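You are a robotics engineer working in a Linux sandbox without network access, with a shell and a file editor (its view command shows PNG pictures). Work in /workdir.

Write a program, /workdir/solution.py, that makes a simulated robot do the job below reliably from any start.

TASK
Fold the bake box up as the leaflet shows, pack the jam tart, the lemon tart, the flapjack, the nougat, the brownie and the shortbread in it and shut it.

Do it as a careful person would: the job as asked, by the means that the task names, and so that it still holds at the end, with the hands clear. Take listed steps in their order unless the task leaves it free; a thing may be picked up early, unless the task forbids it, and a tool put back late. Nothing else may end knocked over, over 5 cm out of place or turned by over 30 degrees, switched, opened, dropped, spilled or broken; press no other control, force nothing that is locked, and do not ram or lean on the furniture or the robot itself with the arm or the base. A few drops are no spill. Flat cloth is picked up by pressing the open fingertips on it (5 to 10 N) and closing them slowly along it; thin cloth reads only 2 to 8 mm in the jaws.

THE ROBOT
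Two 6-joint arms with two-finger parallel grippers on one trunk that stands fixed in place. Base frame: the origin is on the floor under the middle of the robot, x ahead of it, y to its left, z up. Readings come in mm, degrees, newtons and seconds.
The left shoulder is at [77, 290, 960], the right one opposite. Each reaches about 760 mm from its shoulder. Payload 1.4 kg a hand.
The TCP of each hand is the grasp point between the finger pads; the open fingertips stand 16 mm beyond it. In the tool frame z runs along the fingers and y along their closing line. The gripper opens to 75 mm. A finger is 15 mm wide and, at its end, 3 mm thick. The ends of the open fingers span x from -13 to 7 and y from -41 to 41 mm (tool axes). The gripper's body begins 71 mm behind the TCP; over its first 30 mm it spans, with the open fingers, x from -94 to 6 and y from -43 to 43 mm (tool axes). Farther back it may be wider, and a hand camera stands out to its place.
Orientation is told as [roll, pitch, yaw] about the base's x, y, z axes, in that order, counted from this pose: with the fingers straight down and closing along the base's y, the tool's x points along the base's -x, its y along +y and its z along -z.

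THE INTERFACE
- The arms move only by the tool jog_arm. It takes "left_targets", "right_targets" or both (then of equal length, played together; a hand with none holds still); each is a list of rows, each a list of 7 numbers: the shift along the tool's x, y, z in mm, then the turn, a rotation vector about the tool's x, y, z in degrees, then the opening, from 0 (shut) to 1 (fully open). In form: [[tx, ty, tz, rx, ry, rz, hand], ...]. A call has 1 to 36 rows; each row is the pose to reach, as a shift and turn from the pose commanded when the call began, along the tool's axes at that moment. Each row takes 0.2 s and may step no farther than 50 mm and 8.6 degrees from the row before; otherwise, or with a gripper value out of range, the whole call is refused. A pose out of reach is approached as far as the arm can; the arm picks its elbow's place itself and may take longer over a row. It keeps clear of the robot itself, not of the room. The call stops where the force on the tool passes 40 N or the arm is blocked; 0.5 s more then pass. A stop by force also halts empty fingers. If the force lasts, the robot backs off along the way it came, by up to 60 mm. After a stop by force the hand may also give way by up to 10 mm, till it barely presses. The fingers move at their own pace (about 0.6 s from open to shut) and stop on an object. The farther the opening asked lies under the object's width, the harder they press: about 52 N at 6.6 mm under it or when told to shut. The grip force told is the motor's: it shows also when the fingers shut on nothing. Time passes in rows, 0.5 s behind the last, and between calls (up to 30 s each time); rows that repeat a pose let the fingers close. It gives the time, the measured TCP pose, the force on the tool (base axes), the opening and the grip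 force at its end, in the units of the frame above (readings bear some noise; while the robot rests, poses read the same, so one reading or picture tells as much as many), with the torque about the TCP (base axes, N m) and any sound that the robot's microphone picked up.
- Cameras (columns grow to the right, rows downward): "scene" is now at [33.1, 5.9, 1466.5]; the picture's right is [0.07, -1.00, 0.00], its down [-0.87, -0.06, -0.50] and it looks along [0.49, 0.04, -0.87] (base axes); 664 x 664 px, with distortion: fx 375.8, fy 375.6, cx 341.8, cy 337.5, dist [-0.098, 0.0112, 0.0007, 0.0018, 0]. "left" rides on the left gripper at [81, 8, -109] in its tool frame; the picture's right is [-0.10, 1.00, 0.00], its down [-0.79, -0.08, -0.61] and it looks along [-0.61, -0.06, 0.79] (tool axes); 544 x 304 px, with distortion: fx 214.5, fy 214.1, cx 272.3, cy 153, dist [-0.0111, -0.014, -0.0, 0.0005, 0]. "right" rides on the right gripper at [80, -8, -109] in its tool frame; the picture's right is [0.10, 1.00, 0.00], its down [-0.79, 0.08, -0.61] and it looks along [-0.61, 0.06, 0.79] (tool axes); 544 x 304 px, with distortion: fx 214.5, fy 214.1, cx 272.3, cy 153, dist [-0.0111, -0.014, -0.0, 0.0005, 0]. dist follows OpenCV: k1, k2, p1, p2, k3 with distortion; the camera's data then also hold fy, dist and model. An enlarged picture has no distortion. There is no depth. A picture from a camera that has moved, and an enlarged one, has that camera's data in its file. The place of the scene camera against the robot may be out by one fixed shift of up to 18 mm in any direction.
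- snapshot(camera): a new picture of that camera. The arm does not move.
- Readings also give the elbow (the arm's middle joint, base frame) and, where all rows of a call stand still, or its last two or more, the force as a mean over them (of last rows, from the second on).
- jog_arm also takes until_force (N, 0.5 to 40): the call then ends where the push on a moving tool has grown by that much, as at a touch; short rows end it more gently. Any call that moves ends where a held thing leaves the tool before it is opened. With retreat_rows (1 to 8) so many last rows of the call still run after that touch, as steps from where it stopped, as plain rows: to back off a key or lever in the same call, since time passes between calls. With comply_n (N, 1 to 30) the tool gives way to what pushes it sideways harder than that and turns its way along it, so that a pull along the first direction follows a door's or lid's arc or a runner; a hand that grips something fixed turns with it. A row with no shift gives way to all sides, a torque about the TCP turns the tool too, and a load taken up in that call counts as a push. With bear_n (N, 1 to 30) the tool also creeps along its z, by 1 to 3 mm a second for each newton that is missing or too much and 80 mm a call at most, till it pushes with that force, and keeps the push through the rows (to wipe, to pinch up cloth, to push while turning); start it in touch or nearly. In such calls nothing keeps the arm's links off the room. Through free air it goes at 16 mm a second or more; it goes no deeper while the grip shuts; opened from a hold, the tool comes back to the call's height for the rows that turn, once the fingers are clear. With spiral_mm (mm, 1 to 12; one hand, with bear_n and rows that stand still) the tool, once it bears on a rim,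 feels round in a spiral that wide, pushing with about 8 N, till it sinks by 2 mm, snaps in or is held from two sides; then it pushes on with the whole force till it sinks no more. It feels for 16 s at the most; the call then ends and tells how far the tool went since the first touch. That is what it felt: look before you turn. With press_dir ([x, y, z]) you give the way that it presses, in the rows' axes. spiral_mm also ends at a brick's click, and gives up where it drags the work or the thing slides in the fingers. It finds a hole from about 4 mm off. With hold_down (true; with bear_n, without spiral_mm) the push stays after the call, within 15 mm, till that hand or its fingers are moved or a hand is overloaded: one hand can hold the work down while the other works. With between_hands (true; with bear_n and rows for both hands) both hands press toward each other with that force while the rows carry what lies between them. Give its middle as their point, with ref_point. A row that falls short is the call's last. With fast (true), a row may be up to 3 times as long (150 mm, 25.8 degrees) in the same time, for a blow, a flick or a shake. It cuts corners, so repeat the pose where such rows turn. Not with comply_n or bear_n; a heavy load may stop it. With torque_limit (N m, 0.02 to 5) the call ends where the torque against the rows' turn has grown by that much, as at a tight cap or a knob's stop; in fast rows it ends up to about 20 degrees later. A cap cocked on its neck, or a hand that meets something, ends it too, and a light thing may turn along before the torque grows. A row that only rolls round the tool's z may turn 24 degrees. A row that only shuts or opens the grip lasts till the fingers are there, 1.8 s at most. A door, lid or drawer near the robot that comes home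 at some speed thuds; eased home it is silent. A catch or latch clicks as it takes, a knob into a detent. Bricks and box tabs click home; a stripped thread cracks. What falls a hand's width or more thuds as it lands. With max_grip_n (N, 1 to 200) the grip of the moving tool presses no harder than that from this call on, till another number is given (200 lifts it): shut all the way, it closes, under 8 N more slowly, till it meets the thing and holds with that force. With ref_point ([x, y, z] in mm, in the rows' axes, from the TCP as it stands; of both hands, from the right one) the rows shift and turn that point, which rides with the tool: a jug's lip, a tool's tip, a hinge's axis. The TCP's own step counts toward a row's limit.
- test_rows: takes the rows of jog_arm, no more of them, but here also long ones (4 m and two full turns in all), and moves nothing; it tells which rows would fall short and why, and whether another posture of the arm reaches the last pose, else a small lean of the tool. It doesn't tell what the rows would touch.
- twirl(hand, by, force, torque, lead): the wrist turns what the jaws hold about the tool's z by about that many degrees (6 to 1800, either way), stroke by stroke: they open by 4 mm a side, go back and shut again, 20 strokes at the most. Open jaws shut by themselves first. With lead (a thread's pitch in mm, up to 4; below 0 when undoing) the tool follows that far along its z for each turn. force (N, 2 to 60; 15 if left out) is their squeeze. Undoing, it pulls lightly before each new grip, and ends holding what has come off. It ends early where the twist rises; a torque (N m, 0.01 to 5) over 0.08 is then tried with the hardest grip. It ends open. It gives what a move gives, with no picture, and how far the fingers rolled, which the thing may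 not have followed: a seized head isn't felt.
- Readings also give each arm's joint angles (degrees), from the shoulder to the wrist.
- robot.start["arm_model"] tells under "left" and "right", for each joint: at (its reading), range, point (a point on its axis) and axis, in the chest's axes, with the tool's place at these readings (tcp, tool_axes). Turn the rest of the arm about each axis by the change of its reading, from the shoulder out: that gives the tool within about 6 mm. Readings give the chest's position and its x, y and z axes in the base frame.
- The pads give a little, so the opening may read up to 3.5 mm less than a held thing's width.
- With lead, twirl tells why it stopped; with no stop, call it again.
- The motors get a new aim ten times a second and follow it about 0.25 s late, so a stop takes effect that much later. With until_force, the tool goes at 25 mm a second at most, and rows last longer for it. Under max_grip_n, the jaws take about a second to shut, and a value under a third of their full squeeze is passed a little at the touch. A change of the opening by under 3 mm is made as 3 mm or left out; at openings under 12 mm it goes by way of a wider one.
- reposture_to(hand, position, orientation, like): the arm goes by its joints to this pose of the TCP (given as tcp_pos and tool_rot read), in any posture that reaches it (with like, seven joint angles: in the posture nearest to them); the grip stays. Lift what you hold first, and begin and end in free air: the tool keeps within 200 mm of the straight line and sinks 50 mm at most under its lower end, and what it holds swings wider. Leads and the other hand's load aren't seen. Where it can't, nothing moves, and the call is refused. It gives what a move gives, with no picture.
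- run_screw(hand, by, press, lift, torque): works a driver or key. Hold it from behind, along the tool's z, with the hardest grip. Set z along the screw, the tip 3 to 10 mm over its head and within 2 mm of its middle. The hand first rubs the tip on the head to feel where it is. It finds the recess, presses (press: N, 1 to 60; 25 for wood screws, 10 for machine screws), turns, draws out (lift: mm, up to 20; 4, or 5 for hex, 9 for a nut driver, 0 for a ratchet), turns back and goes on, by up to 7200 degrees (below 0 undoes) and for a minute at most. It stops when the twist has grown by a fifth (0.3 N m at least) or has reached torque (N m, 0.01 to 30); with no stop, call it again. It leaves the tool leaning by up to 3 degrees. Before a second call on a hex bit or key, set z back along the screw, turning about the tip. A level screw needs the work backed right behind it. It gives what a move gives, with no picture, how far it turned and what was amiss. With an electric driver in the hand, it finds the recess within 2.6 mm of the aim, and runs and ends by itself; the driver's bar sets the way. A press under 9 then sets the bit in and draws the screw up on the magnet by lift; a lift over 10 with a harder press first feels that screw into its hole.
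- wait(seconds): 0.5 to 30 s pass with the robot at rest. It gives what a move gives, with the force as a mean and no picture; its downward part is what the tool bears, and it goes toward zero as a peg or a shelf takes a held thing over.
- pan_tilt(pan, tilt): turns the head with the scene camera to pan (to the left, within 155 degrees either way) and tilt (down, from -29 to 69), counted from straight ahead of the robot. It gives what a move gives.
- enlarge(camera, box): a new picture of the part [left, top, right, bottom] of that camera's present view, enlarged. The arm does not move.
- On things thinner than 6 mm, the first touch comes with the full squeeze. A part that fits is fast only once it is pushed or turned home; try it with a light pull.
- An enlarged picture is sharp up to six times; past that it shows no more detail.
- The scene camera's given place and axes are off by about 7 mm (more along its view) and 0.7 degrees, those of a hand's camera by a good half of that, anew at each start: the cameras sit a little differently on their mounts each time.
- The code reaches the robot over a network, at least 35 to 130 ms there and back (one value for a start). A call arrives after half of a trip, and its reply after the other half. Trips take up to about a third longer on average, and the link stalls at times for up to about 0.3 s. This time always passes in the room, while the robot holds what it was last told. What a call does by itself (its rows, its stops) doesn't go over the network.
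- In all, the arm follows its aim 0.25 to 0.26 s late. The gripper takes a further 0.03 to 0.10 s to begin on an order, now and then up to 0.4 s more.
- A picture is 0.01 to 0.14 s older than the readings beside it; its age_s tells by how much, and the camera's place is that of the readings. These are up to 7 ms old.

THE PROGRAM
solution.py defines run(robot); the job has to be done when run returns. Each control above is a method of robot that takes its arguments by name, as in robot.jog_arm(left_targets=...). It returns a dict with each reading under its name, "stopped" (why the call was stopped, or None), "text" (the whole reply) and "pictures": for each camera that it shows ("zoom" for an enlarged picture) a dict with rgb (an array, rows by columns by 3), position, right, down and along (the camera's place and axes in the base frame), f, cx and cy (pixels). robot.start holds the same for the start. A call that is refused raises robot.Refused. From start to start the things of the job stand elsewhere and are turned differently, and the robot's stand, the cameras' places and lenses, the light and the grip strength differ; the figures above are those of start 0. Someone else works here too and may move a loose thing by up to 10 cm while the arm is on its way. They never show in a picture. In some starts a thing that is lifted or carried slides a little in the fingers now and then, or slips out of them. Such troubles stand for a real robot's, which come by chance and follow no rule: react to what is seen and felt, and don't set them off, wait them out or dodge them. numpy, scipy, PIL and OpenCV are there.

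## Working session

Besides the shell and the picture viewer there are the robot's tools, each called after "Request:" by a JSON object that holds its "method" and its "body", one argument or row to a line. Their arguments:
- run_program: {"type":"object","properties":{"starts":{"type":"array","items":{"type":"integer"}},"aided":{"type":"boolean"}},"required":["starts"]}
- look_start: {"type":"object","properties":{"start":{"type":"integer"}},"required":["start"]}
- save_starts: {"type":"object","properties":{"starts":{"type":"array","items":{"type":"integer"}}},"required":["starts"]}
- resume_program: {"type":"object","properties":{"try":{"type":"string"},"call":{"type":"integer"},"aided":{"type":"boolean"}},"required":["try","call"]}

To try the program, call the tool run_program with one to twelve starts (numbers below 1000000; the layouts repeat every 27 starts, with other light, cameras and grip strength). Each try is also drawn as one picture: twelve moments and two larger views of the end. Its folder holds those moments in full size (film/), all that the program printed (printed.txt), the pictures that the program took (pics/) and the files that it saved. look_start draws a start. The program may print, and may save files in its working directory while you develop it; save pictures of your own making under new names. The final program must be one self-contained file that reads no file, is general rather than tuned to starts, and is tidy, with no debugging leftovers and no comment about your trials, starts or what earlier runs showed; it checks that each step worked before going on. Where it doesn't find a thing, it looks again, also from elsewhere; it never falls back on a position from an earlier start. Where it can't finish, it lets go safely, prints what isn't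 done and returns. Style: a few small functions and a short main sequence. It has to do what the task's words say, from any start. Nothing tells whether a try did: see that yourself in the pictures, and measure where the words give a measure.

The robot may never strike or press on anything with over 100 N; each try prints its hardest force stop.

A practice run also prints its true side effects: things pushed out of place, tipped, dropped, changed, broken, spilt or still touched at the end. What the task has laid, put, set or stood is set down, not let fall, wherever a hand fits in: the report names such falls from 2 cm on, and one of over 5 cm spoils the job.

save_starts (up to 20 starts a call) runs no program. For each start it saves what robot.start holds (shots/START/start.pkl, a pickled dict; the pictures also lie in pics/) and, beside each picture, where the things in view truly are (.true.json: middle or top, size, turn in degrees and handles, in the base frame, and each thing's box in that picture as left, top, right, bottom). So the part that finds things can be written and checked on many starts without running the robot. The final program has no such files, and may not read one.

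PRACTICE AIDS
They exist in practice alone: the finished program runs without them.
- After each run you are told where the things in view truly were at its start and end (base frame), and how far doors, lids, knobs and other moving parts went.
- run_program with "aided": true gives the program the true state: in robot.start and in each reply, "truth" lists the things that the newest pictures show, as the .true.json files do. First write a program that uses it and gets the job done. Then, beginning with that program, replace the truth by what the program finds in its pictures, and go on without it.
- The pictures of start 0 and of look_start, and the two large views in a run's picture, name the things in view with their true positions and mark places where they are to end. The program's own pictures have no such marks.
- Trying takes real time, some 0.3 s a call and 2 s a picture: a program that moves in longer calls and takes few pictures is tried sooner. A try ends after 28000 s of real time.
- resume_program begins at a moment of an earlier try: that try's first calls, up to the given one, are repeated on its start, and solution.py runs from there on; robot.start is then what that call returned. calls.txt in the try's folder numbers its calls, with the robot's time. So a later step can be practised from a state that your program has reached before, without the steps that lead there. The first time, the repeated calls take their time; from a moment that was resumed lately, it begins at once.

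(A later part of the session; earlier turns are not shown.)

```bash
cd /workdir; ls; wc -l src/*.py; cat solution.py; cat mk.sh; ls runs | tail -30
```

```text
__pycache__
core.py
dev.py
lg.sh
lib.py
mk.sh
mont.py
my
pics
runs
shots
solution.py
src
start0
vis.py
  283 src/a_arm.py
   97 src/b_box.py
  287 src/c_see.py
   69 src/c_seefood.py
  134 src/c_view.py
  171 src/d_plan.py
  240 src/e_fold.py
  101 src/f_pack.py
   90 src/g_shut.py
  201 src/h_job.py
 1673 total
import sys; sys.path.insert(0,'/workdir')
import dev
from core import *
def run(robot): dev.resume(robot,[68],steps=lambda job:[(fold_flap,'wall top',68),(raise_front,),(square_side,SIDES[0]),(square_side,SIDES[1]),(roll_front,),(dev.stop,)])
#!/bin/bash
cd /workdir; cat src/[a-y]_*.py > core.py
065_start33
065_start36
065_start37
065_start38
065_start50
065_start53
066_start37
066_start53
067_start28
067_start30
067_start33
067_start38
067_start50
067_start53
067_start60
067_start62
067_start64
067_start66
068_start28
068_start30
068_start33
068_start38
068_start50
068_start53
068_start61
068_start62
068_start64
068_start66
069_start33
070_start53
```

```bash
cd /workdir; cat src/a_arm.py src/b_box.py
```

```text
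import contextlib
import copy
import itertools
import math
import re
from typing import NamedTuple

import cv2
import numpy as np
from scipy.ndimage import gaussian_filter, map_coordinates
from scipy.optimize import least_squares
from scipy.spatial import ConvexHull
from scipy.spatial.distance import cdist
from scipy.spatial.transform import Rotation

# Lengths are in mm, angles in degrees, forces in newtons.
HANDS = ('left', 'right')
SHOULDER = {'left': np.array([60, 300, 960.0]), 'right': np.array([60, -300, 960.0])}
LIMITS = np.array([[-140, -88, 24, -88, -88, -118], [140, 118, 175, 88, 88, 118]])
STIFFNESS = np.array([80, 80, 80, 10, 10, 10]) * 1000.0
LEVERS = np.array([400, 400, 350, 220, 170, 60])
FRICTION = np.array([0.17, 0.45, 0.4, 0.3, 0.27, 0.25])
DOWN = np.diag([-1.0, 1.0, -1.0])
X, Y, UP = np.eye(3)
TIP = np.array([-2, 0, 15.5])
TABLE, CARD = 740.0, 2.8


class Trouble(Exception):
    """A step cannot go on."""


def other(hand):
    return HANDS[hand == 'left']


def unit(v):
    return v / np.linalg.norm(v, axis=-1, keepdims=True)


def turn(axis, angle):
    """The rotation matrices about an axis, for one angle or an array of them."""
    x, y, z = axis
    K = np.array([[0, -z, y], [z, 0, -x], [-y, x, 0]]) / np.sqrt(x * x + y * y + z * z)
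    a = np.radians(angle)[..., None, None]
    return np.eye(3) + np.sin(a) * K + (1 - np.cos(a)) * (K @ K)


def spun(vector):
    return Rotation.from_rotvec(vector, degrees=True).as_matrix()


def spin_of(R):
    return Rotation.from_matrix(R).as_rotvec(degrees=True)


def polar(a, b, angle):
    return a * np.cos(np.radians(angle)) + b * np.sin(np.radians(angle))


def aim(azimuth, tilt, roll):
    """The fingers point down, lean by tilt toward azimuth, and are rolled about themselves."""
    return turn(UP, azimuth) @ turn(-Y, tilt) @ turn(UP, roll) @ DOWN


def chain(hand, q):
    """The joints' places and axes, the TCP and the tool's axes at these joint angles."""
    p, R, points, axes = SHOULDER[hand], np.eye(3), [], []
    for axis, angle, link in zip((UP, Y, Y, Y, UP, X), q - [0, 0, 90, 0, 0, 0],
                                 ((20, 0, 0), (0, 0, 264), (245, 0, 60), (74, 0, 0), (0, 0, 0), (166.3, 0, -44))):
        points.append(p)
        axes.append(R @ axis)
        R = R @ turn(axis, angle)
        p = p + R @ link
    return np.array(points), np.array(axes), p, R @ turn(Y, 90)


def forward(hand, q):
    return chain(hand, q)[2:]


def inverse(hand, p, R):
    """The joint angles of tool poses, and how many degrees each pose keeps from the nearest limit."""
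    w = p - 166.3 * R[..., 2] - 44 * R[..., 0] - SHOULDER[hand]
    azimuth = np.degrees(np.arctan2(w[..., 1], w[..., 0]))
    R = turn(UP, -azimuth) @ R
    yaw = np.degrees(np.arcsin(np.clip(R[..., 1, 2], -1, 1)))
    pitch = np.arctan2(-R[..., 0, 2], -R[..., 2, 2]) + np.pi / 2
    r, h = np.hypot(w[..., 0], w[..., 1]) - 20 - 74 * np.cos(pitch), w[..., 2] + 74 * np.sin(pitch)
    d, a, b = np.hypot(r, h), 264.0, 252.2
    shoulder = 90 - np.degrees(np.arctan2(h, r) + np.arccos(np.clip((a * a + d * d - b * b) / (2 * a * d), -1, 1)))
    elbow = 193.76 - np.degrees(np.arccos(np.clip((a * a + b * b - d * d) / (2 * a * b), -1, 1)))
    pitch = np.degrees(pitch)
    M = np.swapaxes(turn(Y, pitch) @ turn(UP, yaw) @ turn(Y, 90), -1, -2) @ R
    roll = np.degrees(np.arctan2(M[..., 1, 0], M[..., 0, 0]))
    q = np.stack([azimuth, shoulder, elbow, pitch - shoulder - elbow + 90, yaw, roll], -1)
    return q, np.minimum(np.minimum(q - LIMITS[0], LIMITS[1] - q).min(-1), a + b - d)


class Pose:
    """A hand's true pose and opening, with the force that it is to exert at a point."""

    def __init__(self, point, R, gap, force=(0, 0, 0), tool_point=TIP):
        self.point, self.R, self.gap, self.force = np.array(point, float), R, gap, np.array(force, float)
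        self.p, self.extra = self.point - R @ tool_point, np.zeros(6)

    def shifted(self, by, gap=None):
        return Pose(self.p + self.R @ TIP + by, self.R, self.gap if gap is None else gap)

    def finger(self, sign):
        return self.p + self.R @ (TIP + sign * self.gap / 2 * Y)

    def hull(self):
        """Points all over the hand and its camera."""
        return (HAND + self.gap / 2 * np.outer(FINGER_SIDE, Y)) @ self.R.T + self.p


def hand_shape():
    """Points on the shut hand in the tool's axes, and the way each goes as it opens."""
    points = []
    for z, x0, thick in ((15.5, -8, 3.5), (5, -15, 5), (-5, -22, 7), (-17, -31, 10), (-30, -42, 14), (-42, -52, 19), (-55, -68, 25)):
        points += [(x, s * y, z, s) for x in np.linspace(x0, 5, 2 - x0 // 20) for s in (-1, 1) for y in (0, thick)]
    points += [(x, y, z, 0) for x in np.linspace(-94, 6, 5) for y in np.linspace(-55, 55, 5) for z in (-72, -100)]
    points += [(-44 + 32 * np.cos(a), 32 * np.sin(a), z, 0) for a in np.arange(6) * np.pi / 3 for z in (-130, -160, -190)]
    points += [(88 + x, y, -118 + z, 0) for x in (-17, 17) for y in (-22, 22) for z in (-17, 17)]
    points += [(x, 0, -149 + 0.3 * x, 0) for x in (10, 40)]
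    return np.array(points)[:, :3], np.array(points)[:, 3]


HAND, FINGER_SIDE = hand_shape()
CORNERS = np.array([*itertools.product((-94, 6), (-55, 55), (-72, -100)), *itertools.product([105], (-22, 22), (-101, -135)), TIP])


def arm_balls(hand, poses):
    """Balls (x, y, z, radius) that cover the arm and its hand in these poses."""
    balls = []
    for pose in poses:
        joints = chain(hand, inverse(hand, pose.p, pose.R)[0])[0]
        line = np.vstack([np.linspace(joints[1], joints[2], 5), np.linspace(joints[2], joints[3], 6), joints[4]])
        balls += [np.c_[line, np.full(len(line), 60)], np.c_[pose.hull(), np.full(len(HAND), 3)]]
    return np.vstack(balls)


def arm_parts(hand, pose):
    """Groups of points whose outlines cover the arm in a picture."""
    hull, joints = pose.hull(), chain(hand, inverse(hand, pose.p, pose.R)[0])[0]
    ball = 62 * np.vstack([np.eye(3), -np.eye(3), unit(np.array(list(itertools.product((-1, 1), repeat=3))))])
    links = [np.vstack([a + ball, b + ball]) for a, b in zip(joints[1:4], joints[2:5])]
    return [hull[FINGER_SIDE == 1], hull[FINGER_SIDE == -1], hull[(FINGER_SIDE == 0) & (HAND[:, 0] < 8)], hull[HAND[:, 0] > 8]] + links


def clearance(a, b):
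    return (cdist(a[:, :3], b[:, :3]) - a[:, 3:] - b[:, 3]).min()


def leeway(hand, p, R):
    """How far tool poses keep from the joints' limits and from the board that the arms stand on."""
    x, z = (R[..., k, :] @ CORNERS.T + p[..., k, None] for k in (0, 2))
    return np.minimum(inverse(hand, p, R)[1], 0.8 * np.maximum(x - 182, z - 888).min(-1))


def reach(hand, poses):
    return leeway(hand, np.array([x.p for x in poses]), np.array([x.R for x in poses])).min()


def in_steps(stations, step):
    """The rows (place, axes, opening) that lead from the first station through the others, slowly near the table."""
    rows = []
    for (p0, R0, g0), (p1, R1, g1) in zip(stations, stations[1:]):
        spin, most = spin_of(R0.T @ R1), min(step, 14 if min(p0[2], p1[2]) < TABLE + 70 else 45)
        n = int(max(np.linalg.norm(p1 - p0) / most, np.linalg.norm(spin) / min(8, step))) + 1
        rows += [(p0 + t * (p1 - p0), R0 @ spun(t * spin), g0 + t * (g1 - g0)) for t in np.arange(1, n + 1) / n]
    return rows


class Arms:
    """Moves the hands by true poses: it allows for the joints' zero errors and for their give under load."""

    def __init__(self, robot):
        self.robot, self.reply = robot, robot.start
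        self.zero = {h: np.zeros(6) for h in HANDS}
        self.laden, self.clicks = False, 0
        self.lose_track()

    def lose_track(self):
        """At the start and after a stop, only the readings tell what the arms were last told."""
        self.told = {h: (*self.read(h), self.gap(h)) for h in HANDS}
        self.trail = {h: self.joints(h) - self.zero[h] for h in HANDS}
        self.unsure = set(HANDS)

    def read(self, hand):
        R = Rotation.from_euler('xyz', self.reply[hand + '_tool_rot'], degrees=True).as_matrix() @ DOWN
        return np.array(self.reply[hand + '_tcp_pos'], float), R

    def gap(self, hand):
        return self.reply[hand + '_finger_gap']

    def joints(self, hand):
        return inverse(hand, *self.read(hand))[0] + self.zero[hand]

    def pose(self, hand):
        p, R = forward(hand, self.joints(hand))
        return Pose(p + R @ TIP, R, self.gap(hand))

    def command(self, hand, pose):
        q = inverse(hand, pose.p, pose.R)[0]
        points, axes = chain(hand, q)[:2]
        give = np.degrees(np.cross(axes, pose.point - points) @ pose.force / STIFFNESS)
        q = q - self.zero[hand]
        self.trail[hand] = np.clip(self.trail[hand], q - FRICTION, q + FRICTION)
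        return (*forward(hand, np.clip(2 * q - self.trail[hand] + give + pose.extra, *LIMITS)), pose.gap)

    def move(self, hand, way, step=30.0, **options):
        """Goes through these poses, by at most step mm in a row. Card that slips from between the fingers does not end it."""
        rows = [self.command(hand, pose) for pose in way]
        while rows:
            rows = in_steps([self.told[hand]] + rows, step)
            count, (p0, R0, _) = math.ceil(len(rows) / math.ceil(len(rows) / 36)), self.told[hand]
            targets = [[*map(float, R0.T @ (p - p0)), *map(float, spin_of(R0.T @ R)), float(np.clip(g / 75, 0, 1))] for p, R, g in rows[:count]]
            due = self.reply['time_s'] + 0.2 * count
            self.reply = self.robot.jog_arm(**{hand + '_targets': targets}, **options)
            self.told[hand], stop = rows[count - 1], self.reply['stopped']
            self.clicks += self.reply['text'].count('click')
            if stop or self.reply['time_s'] < due:
                self.lose_track()
                note('STOP ' + ' '.join(l for l in self.reply['text'].split('\n') if 'row' in l or 'reach' in l)[:90], hand)
                if self.laden or 'left the tool' not in (stop or ''):
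                    raise Trouble(f"the {hand} arm was stopped: {stop or 'its way is out of reach'}")
                count = int(re.search(r'row (\d+)', stop + f' row {count}')[1])
                self.anchor(hand)
            rows = rows[count:]

    def follow(self, hand, way, most=8.0, extra=np.zeros(6), **options):
        """Goes pose by pose, and makes up for what the soft joints lag with up to so much more force."""
        for pose in way:
            pose.extra = extra
            self.move(hand, [pose], 14, **options)
            extra = extra + 0.8 * (inverse(hand, pose.p, pose.R)[0] - self.joints(hand))
            extra = extra / max(1, np.abs(np.radians(extra) * STIFFNESS / LEVERS).max() / most)
        return extra

    def way_to(self, hand, goal, height):
        """The poses that lead up, across by the joints, and down to the goal."""
        def raised(pose, most=np.inf):
            high = pose.shifted(np.clip(TABLE + height - pose.point[2], 0, most) * UP)
            home = unit((SHOULDER[hand] - high.p) * [1, 1, 0])
            for _ in range(15):
                if inverse(hand, high.p, high.R)[0][2] < LIMITS[0, 2] + 3:
                    high = high.shifted(8 * home)
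            return high
        here = self.pose(hand).shifted(0 * UP, self.told[hand][2])
        start, end = (inverse(hand, pose.p, pose.R)[0] for pose in (raised(here), raised(goal)))
        across = [forward(hand, q) for q in np.linspace(start, end, int(np.abs(start - end).max() / 7) + 2)]
        return [raised(here, 60), raised(here)] + [raised(Pose(p + R @ TIP, R, goal.gap)) for p, R in across[1:]] + [raised(goal, 60), goal]

    def travel(self, hand, goal, height=130):
        """Goes to the goal over the top of things, and slowly where it is low."""
        way, idle = self.way_to(hand, goal, height), arm_balls(other(hand), [self.pose(other(hand))])
        room = [clearance(arm_balls(hand, [pose]), idle) for pose in way]
        if min(room) < min(12, room[0] - 3):
            raise Trouble(f'the other arm is in the way of the {hand} one')
        self.move(hand, way, 45)

    def park(self, *hands):
        for hand in hands:
            if np.linalg.norm(self.pose(hand).p - PARKED[hand].p) > 30:
                self.travel(hand, PARKED[hand])
            if hand in self.unsure:
                self.anchor(hand)

    def anchor(self, hand):
        """Rows count from the pose last commanded, which only an absolute move makes known."""
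        p, R = self.told[hand][:2]
        self.reply = self.robot.reposture_to(hand=hand, position=p.tolist(), like=list(self.reply[hand + '_joint angles']),
                                             orientation=Rotation.from_matrix(R @ DOWN).as_euler('xyz', degrees=True).tolist())
        self.unsure.discard(hand)

    def wait(self, seconds):
        self.reply = self.robot.wait(seconds=seconds)


# From here the hands' cameras overlook the box, and the arms hide nothing from the head.
PARKED = {'left': Pose([254, 495, 995], aim(-25, 31, 8), 75), 'right': Pose([310, -350, 1075], aim(25, 34, 5), 75)}

def mirrored(points):
    return points + [(-u, v) for u, v in points[::-1]]


def die_line():
    """The panels of the flat blank (u to its right, v toward its lid): parent, point on the crease, way out, outline."""
    panels = {
        'base': (None, (0, 0), (0, 0), mirrored([(91.5, -76.5), (91.5, 76.5)])),
        'front wall': ('base', (0, -76.5), (0, -1), mirrored([(91.5, -123.7), (91.5, -76.5)])),
        'wall top': ('front wall', (0, -123.7), (0, -1), mirrored([(87.5, -130.4), (87.5, -123.7)])),
        'inner wall': ('wall top', (0, -130.4), (0, -1),
                       mirrored([(32, -174.3), (35, -177.5), (64, -177.5), (67, -174.3), (85, -174.3), (87.5, -130.4)])),
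        'back wall': ('base', (0, 76.5), (0, 1), mirrored([(91.5, 76.5), (91.5, 123.7)])),
        'lid': ('back wall', (0, 123.7), (0, 1), mirrored([(88, 123.7), (88, 267)])),
        'lid flap': ('lid', (0, 267), (0, 1), mirrored([(81, 267), (72, 305)]))}
    for side, s in (('left', -1), ('right', 1)):
        for name, parent, at, out, outline in (
                ('side', 'base', (91.5, 0), (1, 0), [(91.5, -73.3), (138.7, -73.3), (138.7, 73.3), (91.5, 73.3)]),
                ('front ear', side + ' side', (115.7, -73.3), (0, -1),
                 [(94.5, -132), (126, -132), (137, -111), (137, -73.3), (94.5, -73.3)]),
                ('back ear', side + ' side', (115.7, 73.3), (0, 1),
                 [(94.5, 73.3), (137, 73.3), (137, 107), (127, 126.5), (94.5, 126.5)]),
                ('lid wing', 'lid', (88, 195), (1, 0),
                 [(88, 128), (95, 130), (103, 135), (115, 151), (126, 172), (126, 245), (88, 260)])):
            panels[side + ' ' + name] = (parent, (s * at[0], at[1]), (s * out[0], out[1]), [(s * u, v) for u, v in outline[::s]])
    return {name: (parent, np.array([*at, 0.0]), np.array([*out, 0.0]), np.array(outline, float))
            for name, (parent, at, out, outline) in panels.items()}


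PANELS = die_line()
SIDES, EARS, WINGS = ([name for name in PANELS if name.endswith(kind)] for kind in ('side', 'ear', 'wing'))


class Box:
    """The blank's place (x, y, yaw) on the table and the angle of each crease."""

    def __init__(self, place, angles=None):
        self.place = np.array(place, float)
        self.angles = {name: 0.0 for name in PANELS} | (angles or {})
        self.frames = {'base': (turn(UP, self.place[2]), np.array([*self.place[:2], TABLE + CARD / 2]))}

    def but(self, angles=None, place=None):
        return Box(self.place if place is None else place, self.angles | (angles or {}))

    def frame(self, name):
        if name not in self.frames:
            parent, at, out, _ = PANELS[name]
            (R, t), fold = self.frame(parent), turn((out[1], -out[0], 0), self.angles[name])
            self.frames[name] = R @ fold, t + R @ (at - fold @ at)
        return self.frames[name]

    def at(self, u, v, height=0.0):
        """The point so high over the table at these coordinates of the base."""
        R, t = self.frame('base')
        return t + R @ [u, v, height - CARD / 2]

    def crease(self, name):
        """A crease's middle, the way its flap points when unfolded, and the way it folds."""
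        parent, at, out, _ = PANELS[name]
        R, t = self.frame(parent)
        return t + R @ at, R @ out, R[:, 2]

    def bend(self, name):
        """A flap's angle; the two creases of the wall top count as one."""
        return self.angles[name] + (self.angles['inner wall'] if name == 'wall top' else 0)

    def loose(self):
        """The creases that do not keep their angle exactly: the folded ones, and the ears on a folded side."""
        folded = {name for name in PANELS if abs(self.bend(name)) > 4}
        return [name for name in PANELS if name in folded or PANELS[name][0] in folded & {*SIDES, 'wall top'}]

    def balls(self, without=()):
        """Small balls along all edges that stand up from the table."""
        points = [[0, 0, 0]]
        for name in PANELS.keys() - set(without):
            R, t = self.frame(name)
            points += [p for p in rim(name, 10) @ R.T + t if p[2] > TABLE + 10]
        return np.c_[points, np.full(len(points), 1.5)]

    def height(self):
        return self.footprint()[:, 2].max() - TABLE

    def footprint(self, names=PANELS):
        """Points along the panels' edges."""
        return np.vstack([rim(name, 40) @ self.frame(name)[0].T + self.frame(name)[1] for name in names])


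def rim(name, step):
    corners = np.c_[PANELS[name][3], np.zeros(len(PANELS[name][3]))]
    return np.vstack([np.linspace(a, b, 1 + int(np.linalg.norm(a - b) / step), endpoint=False)
                      for a, b in zip(corners, np.roll(corners, 1, 0))])


def family(name):
    """A panel and all that hangs on it."""
    return [name] + [n for child in PANELS if PANELS[child][0] == name for n in family(child)]
```

```bash
cd /workdir; cat src/d_plan.py src/e_fold.py
```

```text
class Jaws:
    """Poses of a hand that closes across a crease. Tilt raises the outer finger; lean and along suit the arm's reach."""

    def __init__(self, box, name, sign, lean, along):
        crease, self.out, _ = box.crease(name)
        self.sign, self.across = sign, np.cross(self.out, UP)
        self.foot = np.array([*crease[:2], TABLE]) + along * self.across
        self.level = turn(self.out, lean) @ np.column_stack([-sign * self.across, sign * self.out, -UP])
        self.sideways = self.across * (self.level[:, 2] @ self.across) / self.level[2, 2]

    def __call__(self, inward, height, tilt, gap, push=(0, 0), finger=-1, squeeze=0.0, share=0.0):
        """The inner (-1) or outer (1) fingertip lies so far inward of the crease and so high, and pushes (inward, down)."""
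        pose = Pose(self.foot - inward * self.out + height * (UP + self.sideways), turn(self.across, tilt) @ self.level,
                    gap - squeeze, -push[0] * self.out - push[1] * UP, TIP + finger * self.sign * gap / 2 * Y)
        pose.point = pose.point - finger * share * gap * self.out
        return pose


def jaw_styles(alongs, leans=(-20, -10, 0, 10, 20)):
    return {(sign, lean, along): 0.4 * abs(lean) + 0.04 * abs(along) for sign in (1, -1) for lean in leans for along in alongs}


def room_round(pose, balls):
    """How far the hand keeps from these balls, and its body from what may lie on the table."""
    hull = pose.hull()
    return min(clearance(np.c_[hull, np.full(len(hull), -1.5)], balls), hull[FINGER_SIDE == 0, 2].min() - TABLE - 22)


BULK = np.array([[-44, 0, -166, 60], [-44, 0, -86, 62], [88, 0, -118, 28], [-15, 0, -15, 35]])


class Work:
    """A hand's piece of work: its key poses in each style, the styles' costs, and the other hand's work that helps with it."""

    def __init__(self, box, keys, styles, touched, helper=None, hands=HANDS, berth=10):
        home = box.but(place=(0, 0, 0))
        walls, ways = home.balls(touched), [keys(home, *style) for style in styles]
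        room = np.array([min(room_round(pose, walls) for pose in way) for way in ways])
        self.keys, self.styles, self.helper, self.hands = keys, list(styles), helper, hands
        self.costs = np.array(list(styles.values())) + 2 * np.maximum(0, berth - room)
        self.p, self.R = np.array([[x.p for x in way] for way in ways]), np.array([[x.R for x in way] for way in ways])
        self.bulk = np.array([[[*(x.p + x.R @ ball[:3]), ball[3]] for x in way for ball in BULK] for way in ways])
        if helper:
            self.apart = np.array([[clearance(mine, theirs) for theirs in helper.bulk] for mine in self.bulk])

    def scores(self, hand, places):
        """How well the hand can work in each style with the box at each of the places, leaving room for the other hand."""
        Z = turn(UP, places[:, 2])[:, None, None]
        p = (Z @ self.p[..., None])[..., 0] + places[:, None, None] * [1, 1, 0]
        scores = np.minimum(leeway(hand, p, Z @ self.R).min(-1), 25) - self.costs
        if self.helper:
            pairs = np.minimum(self.helper.scores(other(hand), places)[:, None], (self.apart - 15) / 1.5 - self.helper.costs)
            scores = np.minimum(scores, pairs.max(2) + 4) + 0.01 * scores
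        return scores


def pin_pose(box, spot, yaw, tilt):
    """Both fingertips press the box down at the spot (u, v)."""
    return Pose(box.at(*spot, CARD), aim(box.place[2] + yaw, tilt, 0), 70, -23 * UP)


def pin_work(box, spots):
    """The ways to pin the box at one of the spots, each of which has its cost."""
    styles = {(spot, yaw, tilt): cost + 0.12 * abs(tilt) for spot, cost in spots.items() for yaw in range(0, 360, 30)
              for tilt in (0, 15, 30, 42, -20) if abs(spot[0]) + 35 * abs(np.sin(np.radians(yaw))) < 80}
    return Work(box, lambda *style: [pin_pose(*style)], styles, (), berth=16)


def best_plan(work, box, hand, scores):
    """The plan (score, hand, style, the other hand's style) for the best of the styles, with the arms clear of each other."""
    style, helper = work.styles[scores.argmax()], work.helper
    if not helper:
        return scores.max(), hand, style, None
    keys, helps, best = work.keys(box, *style), helper.scores(other(hand), box.place[None])[0], (-99, None)
    busy = arm_balls(hand, keys + [keys[1].shifted(90 * UP)])
    helps = np.minimum(helps, work.apart[scores.argmax()] / 1.5 - helper.costs)
    for i in np.argsort(-helps):
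        if helps[i] <= max(best[0], -8):
            break
        room = clearance(arm_balls(other(hand), helper.keys(box, *helper.styles[i])), busy)
        best = max(best, (min(helps[i], (room - 15) / 1.5 - helper.costs[i]), helper.styles[i]), key=lambda b: b[0])
    return min(scores.max(), best[0] + 4), hand, style, best[1]


def plan_here(work, box):
    return max((best_plan(work, box, hand, work.scores(hand, box.place[None])[0]) for hand in work.hands), key=lambda p: p[0])


def grip_work(box, sides):
    """The ways to take one of these side walls between the fingers."""
    def keys(box, side, sign, lean):
        astride = Jaws(box, side, sign, lean, 0)(-2 - 0.35 * (90 - box.angles[side]), 22, 0, 38, finger=0)
        return [astride, astride.shifted(0 * UP, 0)]
    styles = {(side, sign, lean): 0.15 * abs(lean) for side in sides for sign in (1, -1) for lean in (-30, -15, 0, 15, 30)}
    return Work(box, keys, styles, [name for side in sides for name in family(side)])


def push_work(box):
    """The ways to push the flat blank straight at its centre of weight, with both fingertips on the table against an edge."""
    def keys(box, heading, roll, tilt):
        yaw = box.place[2] + heading
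        ahead, R = polar(X, Y, yaw), aim(yaw, tilt, roll)
        corner = max(([-8, 0, 15.5], [5, 0, 15.5]), key=lambda point: R @ point @ (0.2 * ahead - UP))
        spot = box.at(*{0: (-138, 55), 90: (0, -175), 180: (138, 55), 270: (0, 305)}[heading])
        return [Pose(spot - away * ahead, R, 70, force * ahead - 5 * UP, np.array(corner)) for away, force in ((18, 0), (0, 2))]
    styles = {(heading, roll, tilt): 0.1 * abs(tilt) for heading in range(0, 360, 90) for roll in (0, 180) for tilt in range(-36, 37, 12)}
    return Work(box, keys, styles, (), berth=0)


def slide_work(box):
    """The box is slid by a side wall, or pushed while none stands."""
    sides = [side for side in SIDES if box.angles[side] > 70]
    return grip_work(box, sides) if sides else push_work(box)


def room_at(box, table, places):
    """Above 0 at the places where the box lies on the table, clear of all else."""
    points = box.but(place=(0, 0, 0)).footprint()
    return table.free((points @ turn(UP, -places[:, 2]))[..., :2] + places[:, None, :2], 15 if box.height() > 40 else 60).min(1)


def slides(box, table):
    """The places that one or two straight slides lead to, cheapest first: (cost, place, (shift, hand, style) of the first slide)."""
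    size, step, grips = np.array([17, 21, 37]), np.array([20, 20, 10]), slide_work(box)
    start = np.clip(np.rint((box.place - [250, 10, box.place[2] - 180]) / step), 0, size - 1)
    cells = np.array(list(np.ndindex(*size)))
    places = box.place + (cells - start) * step
    room = room_at(box, table, places)
    holds = np.full((len(places), 2, len(grips.styles)), -99, 'f4')
    for part in np.array_split(np.nonzero(room > min(0, room_at(box, table, box.place[None])[0] - 4))[0], 20):
        holds[part] = np.stack([grips.scores(hand, places[part]) for hand in HANDS], 1)
    ends = np.nonzero((room > 0) & (holds.max((1, 2)) > 3))[0]

    def from_cell(cell):
        line = np.rint(np.linspace(cell, cells[ends], 9)).astype(int)
        worst = holds.reshape(*size, -1)[tuple(np.moveaxis(line, -1, 0))].min(0)
        shift = (cells[ends] - cell) * step
        if grips.styles[0][0] not in SIDES:
            aheads = np.array([polar(X, Y, box.place[2] + heading) for heading, _, _ in grips.styles * 2])
            worst[np.linalg.norm(np.cross(shift[:, None] * [1, 1, 9], aheads), axis=2) > 0.2 * shift @ aheads.T] = -99
        cost = 1 + 0.012 * np.hypot(*shift[:, :2].T) + 0.02 * np.abs(shift[:, 2]) + np.maximum(0, 14 - worst.max(1))
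        return np.where(worst.max(1) > 3, cost, np.inf), worst.argmax(1)
    direct, grip = from_cell(start)
    costs, first = direct.copy(), np.arange(len(ends))
    for hub in np.random.default_rng(0).permutation(np.nonzero(direct < 12)[0])[:2400 // holds[0].size]:
        total = direct[hub] + from_cell(cells[ends[hub]])[0]
        first[total < costs], costs = hub, np.minimum(costs, total)
    costs += 0.015 * np.hypot(*(places[ends, :2] - [380, 160]).T) + 0.03 * np.abs((places[ends, 2] + 195) % 360 - 180)
    hand, style = np.divmod(grip[first], len(grips.styles))
    return [(costs[i], places[ends[i]], (places[ends[first[i]]] - box.place, HANDS[hand[i]], grips.styles[style[i]]))
            for i in np.argsort(costs) if costs[i] < np.inf]


def plan_move(work, box, table):
    """The work's score at the best place that the box can be slid to, and the first slide on the way there."""
    options, tried, best = slides(box, table), [], (-999, -999, None)
    for batch in (options[i:i + 200] for i in range(0, len(options), 200)):
        costs, places = (np.array([option[k] for option in batch]) for k in (0, 1))
        if 25 - work.costs.min() - costs[0] < best[0] + 2:
            break
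        for hand in work.hands:
            scores = work.scores(hand, places)
            hopes = scores.max(1) - costs
            for i in np.argsort(-hopes):
                if hopes[i] > max(best[0] + 1, -25) and not any(hand == h and np.abs(places[i] - p).sum() < 35 for h, p in tried):
                    tried.append((hand, places[i]))
                    score = best_plan(work, box.but(place=places[i]), hand, scores[i])[0]
                    best = max(best, (score - costs[i], score, batch[i][2]), key=lambda b: b[0])
    return best[1:]


PRESS = 25
FLAPS = {'left side': 47.2, 'right side': 47.2, 'wall top': 50.6, 'left lid wing': 38, 'right lid wing': 38, 'lid flap': 38}


def flap_work(box, name):
    def keys(box, *style):
        jaws = Jaws(box, name, *style)
        return [jaws(20, CARD, -3, 75), jaws(30, CARD, 38, 25)]
    return Work(box, keys, jaw_styles((-16, 0, 16) if 'wall' in name else (-30, 0, 30)), family(name))


def nip_stroke(arms, hand, jaws, depth, length, rest, top):
    """One fingertip pins the card down while the other nips the flap's edge, and the hand tilts to lift it."""
    span, height = polar(X, Y, rest)[:2] * length
    arms.move(hand, [jaws(depth, CARD, -2.5, span + depth, (0, PRESS), squeeze=13, share=0.3)] * 5, max_grip_n=12)
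    if arms.gap(hand) < span + depth - 11:
        return
    inside = arms.gap(hand) - span

    def chord(tilt):
        run, rise = polar(X, Y, tilt)[:2] * inside
        return run + np.sqrt(max(length ** 2 - (rise + height) ** 2, 400))
    steps = [(-2.5, 0.2), (-2.5, 0.1), (-2, 0), (-1, 0), (0, 0), (1, 0), (2.5, 0)] if rest < 8 else [(-1, 0.1), (1, 0)]
    steps += [(tilt, 0) for tilt in np.r_[np.arange(4, top, 3.5), [top] * 12]]
    arms.move(hand, [jaws(depth, CARD, tilt, chord(tilt), (0, PRESS), squeeze=8, share=share) for tilt, share in steps])
    note('  stroke %.1f/%.1f chord %.1f' % (inside, depth, chord(top)), hand)
    arms.move(hand, [jaws(depth, CARD, top / 2, min(75, chord(top) + 10), (0, 14)), jaws(depth, CARD, 0, 75, (0, 7))], 12)


def overfold(arms, hand, jaws, depth, length):
    """Shuts the jaws on a raised flap, folds it far past upright and presses it down, as the card springs back by almost half."""
    arms.move(hand, [jaws(depth, CARD, 0, gap, (0, 20)) for gap in np.r_[np.arange(72, depth + 4, -4), [depth + 4] * 2]], max_grip_n=10)
    if arms.gap(hand) > depth + 9:
        arms.move(hand, [jaws(depth, CARD, 0, 75, (0, 7))], 12)
        return False
    way = [jaws(depth, CARD, tilt, (depth * np.sin(np.radians(angle)) + 2) / np.cos(np.radians(angle - 90 - tilt)), (0, 22), share=0.3)
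           for angle, tilt in [(88 + tilt, tilt) for tilt in range(4, 37, 4)] + [(angle, 36) for angle in range(128, 149, 4)]]
    radius = 0.62 * depth
    press = [jaws(*(radius * polar(-X, Y, angle) + 3 * Y)[:2], tilt, way[-1].gap, (0, load), finger=1)
             for angle, tilt, load in ((144, 28, 17), (149, 15, 34), (141, 33, 5))]
    firm = bool(radius > 0.6 * length)
    arms.move(hand, way, max_grip_n=20)
    note('  tilted', hand)
    arms.move(hand, press[:2] if firm else way[-1:], max_grip_n=20)
    arms.wait(5 if firm else 1)
    note('  over %.1f %s' % (way[-1].gap, arms.reply[hand + '_force']), hand)
    arms.move(hand, press[2:] * firm + [jaws(depth, CARD, 30, depth + 8, (0, 6)), jaws(depth, CARD, 15, 72, (0, 4)), jaws(depth, 8, 0, 75)], 14)
    return True


def land(job, hand, jaws, depth, gap=75):
    """Sets the inner fingertip down on the card, with the outer one beyond the flap's edge."""
    job.hover(hand, jaws(depth, 40, -2.5, gap))
    job.arms.move(hand, [jaws(depth, height, -2.5, gap) for height in (40, 22, 9, 4, -1, -1)]
                  + [jaws(depth, CARD, -2.5, gap, (0, 22), share=0.3)] * 2, 12)


def fold_flap(job, name, wanted):
    """Folds a flap with one hand until it rests at the wanted angle."""
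    length, locked, presses = FLAPS[name], 36 if wanted > 60 else 90, 0
    for _ in range(12):
        if job.box.bend(name) >= wanted - 2 * max(0, presses - 2):
            return
        hand, style = job.stage(flap_work(job.box, name), name)
        rest, jaws = job.box.bend(name), Jaws(job.box, name, *style)
        depth = min(68 - length * np.cos(np.radians(rest)), 30 if rest < locked or name == 'wall top' else 1.27 * length)
        land(job, hand, jaws, depth)
        if rest < locked:
            nip_stroke(job.arms, hand, jaws, depth, length, rest, 26 if rest < 8 else 36)
            job.suppose(name, rest + 15)
        elif overfold(job.arms, hand, jaws, depth, length):
            job.suppose(name, 80)
            presses += 1
        else:
            locked = min(rest + 4, 55)
        job.survey()
    raise Trouble(f'the {name} does not stay up')


def ear_pose(box, name, angle, face, spin, toward, tilt):
    """The rear one of two fingers astride an ear touches it at this angle. The fingers' straight edge, which turns along
    by the share spin, and their lean are told as angles of the ear."""
    def heading(a):
        return np.degrees(np.arctan2(*polar(out, inward, a)[1::-1]))
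    crease, out, inward = box.crease(name)
    along = np.cross(out, inward)
    crease = crease + along * (TABLE + 14 - crease[2]) / along[2]
    edge = face + spin * np.clip(angle, 0, 70)
    R = aim(heading(toward), tilt, heading(edge) + 180 - heading(toward))
    rear = np.sign(R[:, 1] @ polar(out, inward, edge + (90 if face > 45 else -90)))
    finger = (HAND[FINGER_SIDE == rear] - TIP) @ R.T
    ray, push = polar(out, inward, angle), polar(out, inward, angle + 90)
    push = unit(push * [1, 1, 0])
    low, high = (np.max(finger[finger[:, 2] < height] @ push) for height in (8, 40))
    tip = crease + 42 * ray - (high + CARD / 2) * push
    pose = Pose([*tip[:2], TABLE + 13 + 34 * max(0, rear * R[2, 1])], R, 34, push * np.clip(angle / 100, 0, 1.3), TIP + 17 * rear * Y)
    pose.overhang, pose.clear = high - low, pose.shifted(-19 * push)
    return pose


def ear_work(box, name):
    """Pushed high up, an ear tips its side over and jams on the floor, so the fingertip has to lead."""
    def keys(box, *style):
        return [ear_pose(box, name, min(box.angles[name], 0), *style).clear, ear_pose(box, name, 70, *style), ear_pose(box, name, 148, *style)]
    turns = [(180, 0), (180, 0.6), (150, 0), (120, 0), (90, 0.5), (0, 1), (20, 1)]
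    walls, leans = box.balls(), [(0, 0)] + list(itertools.product(range(0, 360, 30), (12, 24, 36)))
    styles = {style: 0.2 * ear_pose(box, name, 148, *style).overhang + 0.15 * style[3] + 2 * style[1]
              for style in (a + b for a in turns for b in leans)
              if max(ear_pose(box, name, angle, *style).overhang for angle in (5, 30, 55)) < 2 and room_round(keys(box, *style)[0].shifted(25 * UP), walls) > 7}
    pins = {(u, v): abs(v) / 90 for v in (0, 100, -115, 160, 215) for u in (-40, 40)}
    return Work(box, keys, styles, [name], pin_work(box, pins))


def fold_ear(job, name):
    """Sweeps an ear round until it rests square to its side."""
    for peak in (152, 160, 166):
        if job.box.angles[name] > 76:
            return
        hand, style = job.stage(ear_work(job.box, name), name)
        way = [ear_pose(job.box, name, angle, *style) for angle in np.linspace(job.box.angles[name], peak, 14)]
        job.hover(hand, way[0].clear)
        job.arms.move(hand, [way[0].clear, way[0].clear] + way[:-1], 14)
        job.arms.follow(hand, way[-2:] + [copy.copy(way[-1])], 2)
        job.arms.wait(6)
        note('  swept')
        back = [ear_pose(job.box, name, angle, *style).shifted(0 * UP) for angle in np.linspace(peak, 65, 7)]
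        job.arms.move(hand, back + [back[-1].shifted(55 * UP)], 14)
        job.suppose(name, 70)
        job.survey()
    job.expect(name, 74)


def carry_pose(jaws, fold, wall, gap, force=0):
    """The jaws hold the inner wall, which rested at the angle fold, and the front wall stands at the angle wall."""
    lean = min(90 - fold, 45) * (1 - wall / 90)
    tip = CARD / 2 * Y + 47.2 * polar(-X, Y, wall) + 28 * polar(-X, Y, np.interp(wall, [0, 10], [fold, 90 - lean]))
    return jaws(*tip[:2], -lean, gap, force * polar(-Y, X, wall)[:2], finger=0)


def carry_work(box):
    """The pin is near the crease, or the base would come up with the wall."""
    def keys(box, *style):
        return [carry_pose(Jaws(box, 'front wall', *style), box.bend('wall top'), wall, 28) for wall in (0, 45, 85)]
    pins = pin_work(box, {(u, v): (v + 25) / 10 for v in (-25, -5, 15) for u in (0, -35, 35)})
    return Work(box, keys, jaw_styles((-50, -20, 0, 20, 50), range(-36, 37, 12)), family('front wall'), pins)


def raise_front(job):
    """Takes the raised inner wall by its faces and carries the front wall up with it."""
    hand, style = job.stage(carry_work(job.box), 'front wall', 'wall top')
    jaws, fold = Jaws(job.box, 'front wall', *style), job.box.bend('wall top')
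    rest = job.box.angles['front wall'] * (job.box.angles['front wall'] > 6)
    start = carry_pose(jaws, fold, rest, 28)
    job.hover(hand, start.shifted(-45 * start.R[:, 2]))
    job.arms.move(hand, [start.shifted(-45 * start.R[:, 2]), start] + [start.shifted(0 * UP, 0)] * 5, 12, max_grip_n=30)
    note('  pinched', hand)
    if not 1.2 < job.arms.gap(hand) < 6:
        raise Trouble('the inner wall is not in the fingers')
    job.arms.follow(hand, [carry_pose(jaws, fold, wall, 0, min(4, wall / 4)) for wall in [*np.linspace(rest + 8, 88, 10), 88]], 4)
    job.arms.wait(3)
    note('  carried', hand)
    back = [carry_pose(jaws, fold, wall, gap, force) for wall, gap, force in ((80, 0, 3), (68, 0, 1.5), (55, 0, 0), (55, 30, 0), (55, 30, 0))]
    job.arms.move(hand, back + [back[-1].shifted(-45 * back[-1].R[:, 2])], 12)
    job.suppose('front wall', 40)
    job.survey()
    job.expect('front wall', 28)


def roll_way(box, jaws):
    """The outer fingertip stands the front wall up. Only then the inner one rolls the inner wall down, or it would push the ears away."""
    rest, fold = box.angles['front wall'], np.clip(box.bend('wall top') - 90, 5, 50)
    way = [jaws(*(38 * polar(-X, Y, wall) - CARD / 2 * X)[:2], -44, 72, np.interp(wall, [45, 85], [0, 7]) * polar(-Y, X, wall)[:2], finger=1)
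           for wall in [*np.linspace(min(rest, 75) - 18, 94, 6), 94]]
    way.append(jaws(1, 38, -44, 52, (7, 0), finger=1))
    for angle, force in zip([fold - 14, *np.linspace(fold, 76, 8)], [(6, 1), (4, 6)] + [(3, 11)] * 7):
        inward, height = (33 * polar(X, -Y, angle))[:2] + [8, 49]
        tilt = np.interp(angle, [-10, 10, 65], [32, 18, 0])
        way.append(jaws(inward + 2, height, -tilt, (inward + 1) / np.cos(np.radians(tilt)), np.multiply(force, np.cos(np.radians(angle)))))
    return way


def roll_work(box):
    def keys(box, *style):
        jaws = Jaws(box, 'front wall', *style)
        return [*roll_way(box, jaws)[:8:7], jaws(8, CARD, 0, 10), jaws(5, 70, 0, 0)]
    pins = {(u, v): abs(v - 100) / 40 for v in (100, 45, 160) for u in (0, -40, 40)}
    return Work(box, keys, jaw_styles((-16, 0, 16)), family('front wall') + EARS[::2], pin_work(box, pins))


def roll_front(job):
    """Rolls the inner wall down over the ears, squeezes its tabs along the floor and presses them into their slots."""
    arms = job.arms
    hand, style = job.stage(roll_work(job.box), 'front wall', 'wall top')
    jaws = Jaws(job.box, 'front wall', *style)
    way = roll_way(job.box, jaws)
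    job.hover(hand, way[0].shifted(-40 * way[0].R[:, 2]))
    arms.move(hand, [way[0].shifted(-40 * way[0].R[:, 2])])
    lag = arms.follow(hand, way, 8, max_grip_n=50)
    note('  rolled', hand)
    arms.follow(hand, [jaws(0, 13, 0, gap, finger=1, squeeze=squeeze) for gap, squeeze in ((13, 3), (9.5, 6))], 3, lag / 2)
    arms.wait(3)
    note('  squeezed %.1f' % ((arms.pose(hand).point - jaws.foot) @ jaws.out + 3.2), hand)
    shut = 7.3 < arms.gap(hand) < 11
    jaws.foot += ((arms.pose(hand).point - jaws.foot) @ jaws.out + 3.2) * jaws.out
    arms.move(hand, [jaws(3.2, 11, 0, arms.gap(hand) + 2, finger=0)] * 4, 12)
    note('  eased', hand)
    loose = jaws(3.2, 11, 0, min(75, arms.gap(hand) + (20 if shut else 50)), finger=0)
    arms.move(hand, [loose] * 4 + [loose.shifted(65 * UP)], 12)
    note('  loose', hand)
    if not shut:
        raise Trouble('the inner wall does not go down')
    for inward in (5, 7.5, 2.5):
        if arms.clicks < 2:
            above = jaws(inward, 70, 0, 0, finger=0)
            arms.follow(hand, [above, above.shifted(-14 * UP)], max_grip_n=10)
            for force in (0, 10, 20, 30, 15, 0):
                arms.move(hand, [jaws(inward, 48, 0, 0, (0, force), finger=0)] * 2, 10)
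                note('  press %s %s' % (force, np.round([(jaws.foot - arms.pose(hand).point) @ jaws.out, arms.pose(hand).point[2] - TABLE], 1)))
            arms.move(hand, [above], 10)
    job.box = job.box.but(dict.fromkeys(family('front wall'), 90))
    if arms.clicks < 2:
        raise Trouble('the tabs do not click home')
    job.locked, job.creases_at_work = family('front wall') + SIDES + EARS[::2], ()
    job.survey()


def square_side(job, name):
    """Pinches a side wall upright: where it leans out, its ear stands too high for the inner wall to pass."""
    hand, style = job.stage(grip_work(job.box, [name]), name)
    jaws = Jaws(job.box, *style, 0)
    way = [jaws(-5, 72, 0, 38, finger=0), jaws(-2, 22, 0, 38, finger=0)] + [jaws(1.5, 22, 4, 0, finger=0)] * 12
    job.hover(hand, way[1])
    job.arms.move(hand, way, 14, max_grip_n=12)
    note('  squared', hand)
    if not 1.2 < job.arms.gap(hand) < 6:
        raise Trouble(f'the {name} is not in the fingers')
    job.arms.move(hand, [jaws(1, 22, 2, 10, finger=0), way[1], way[1], way[0]], 14)
    job.survey()
```

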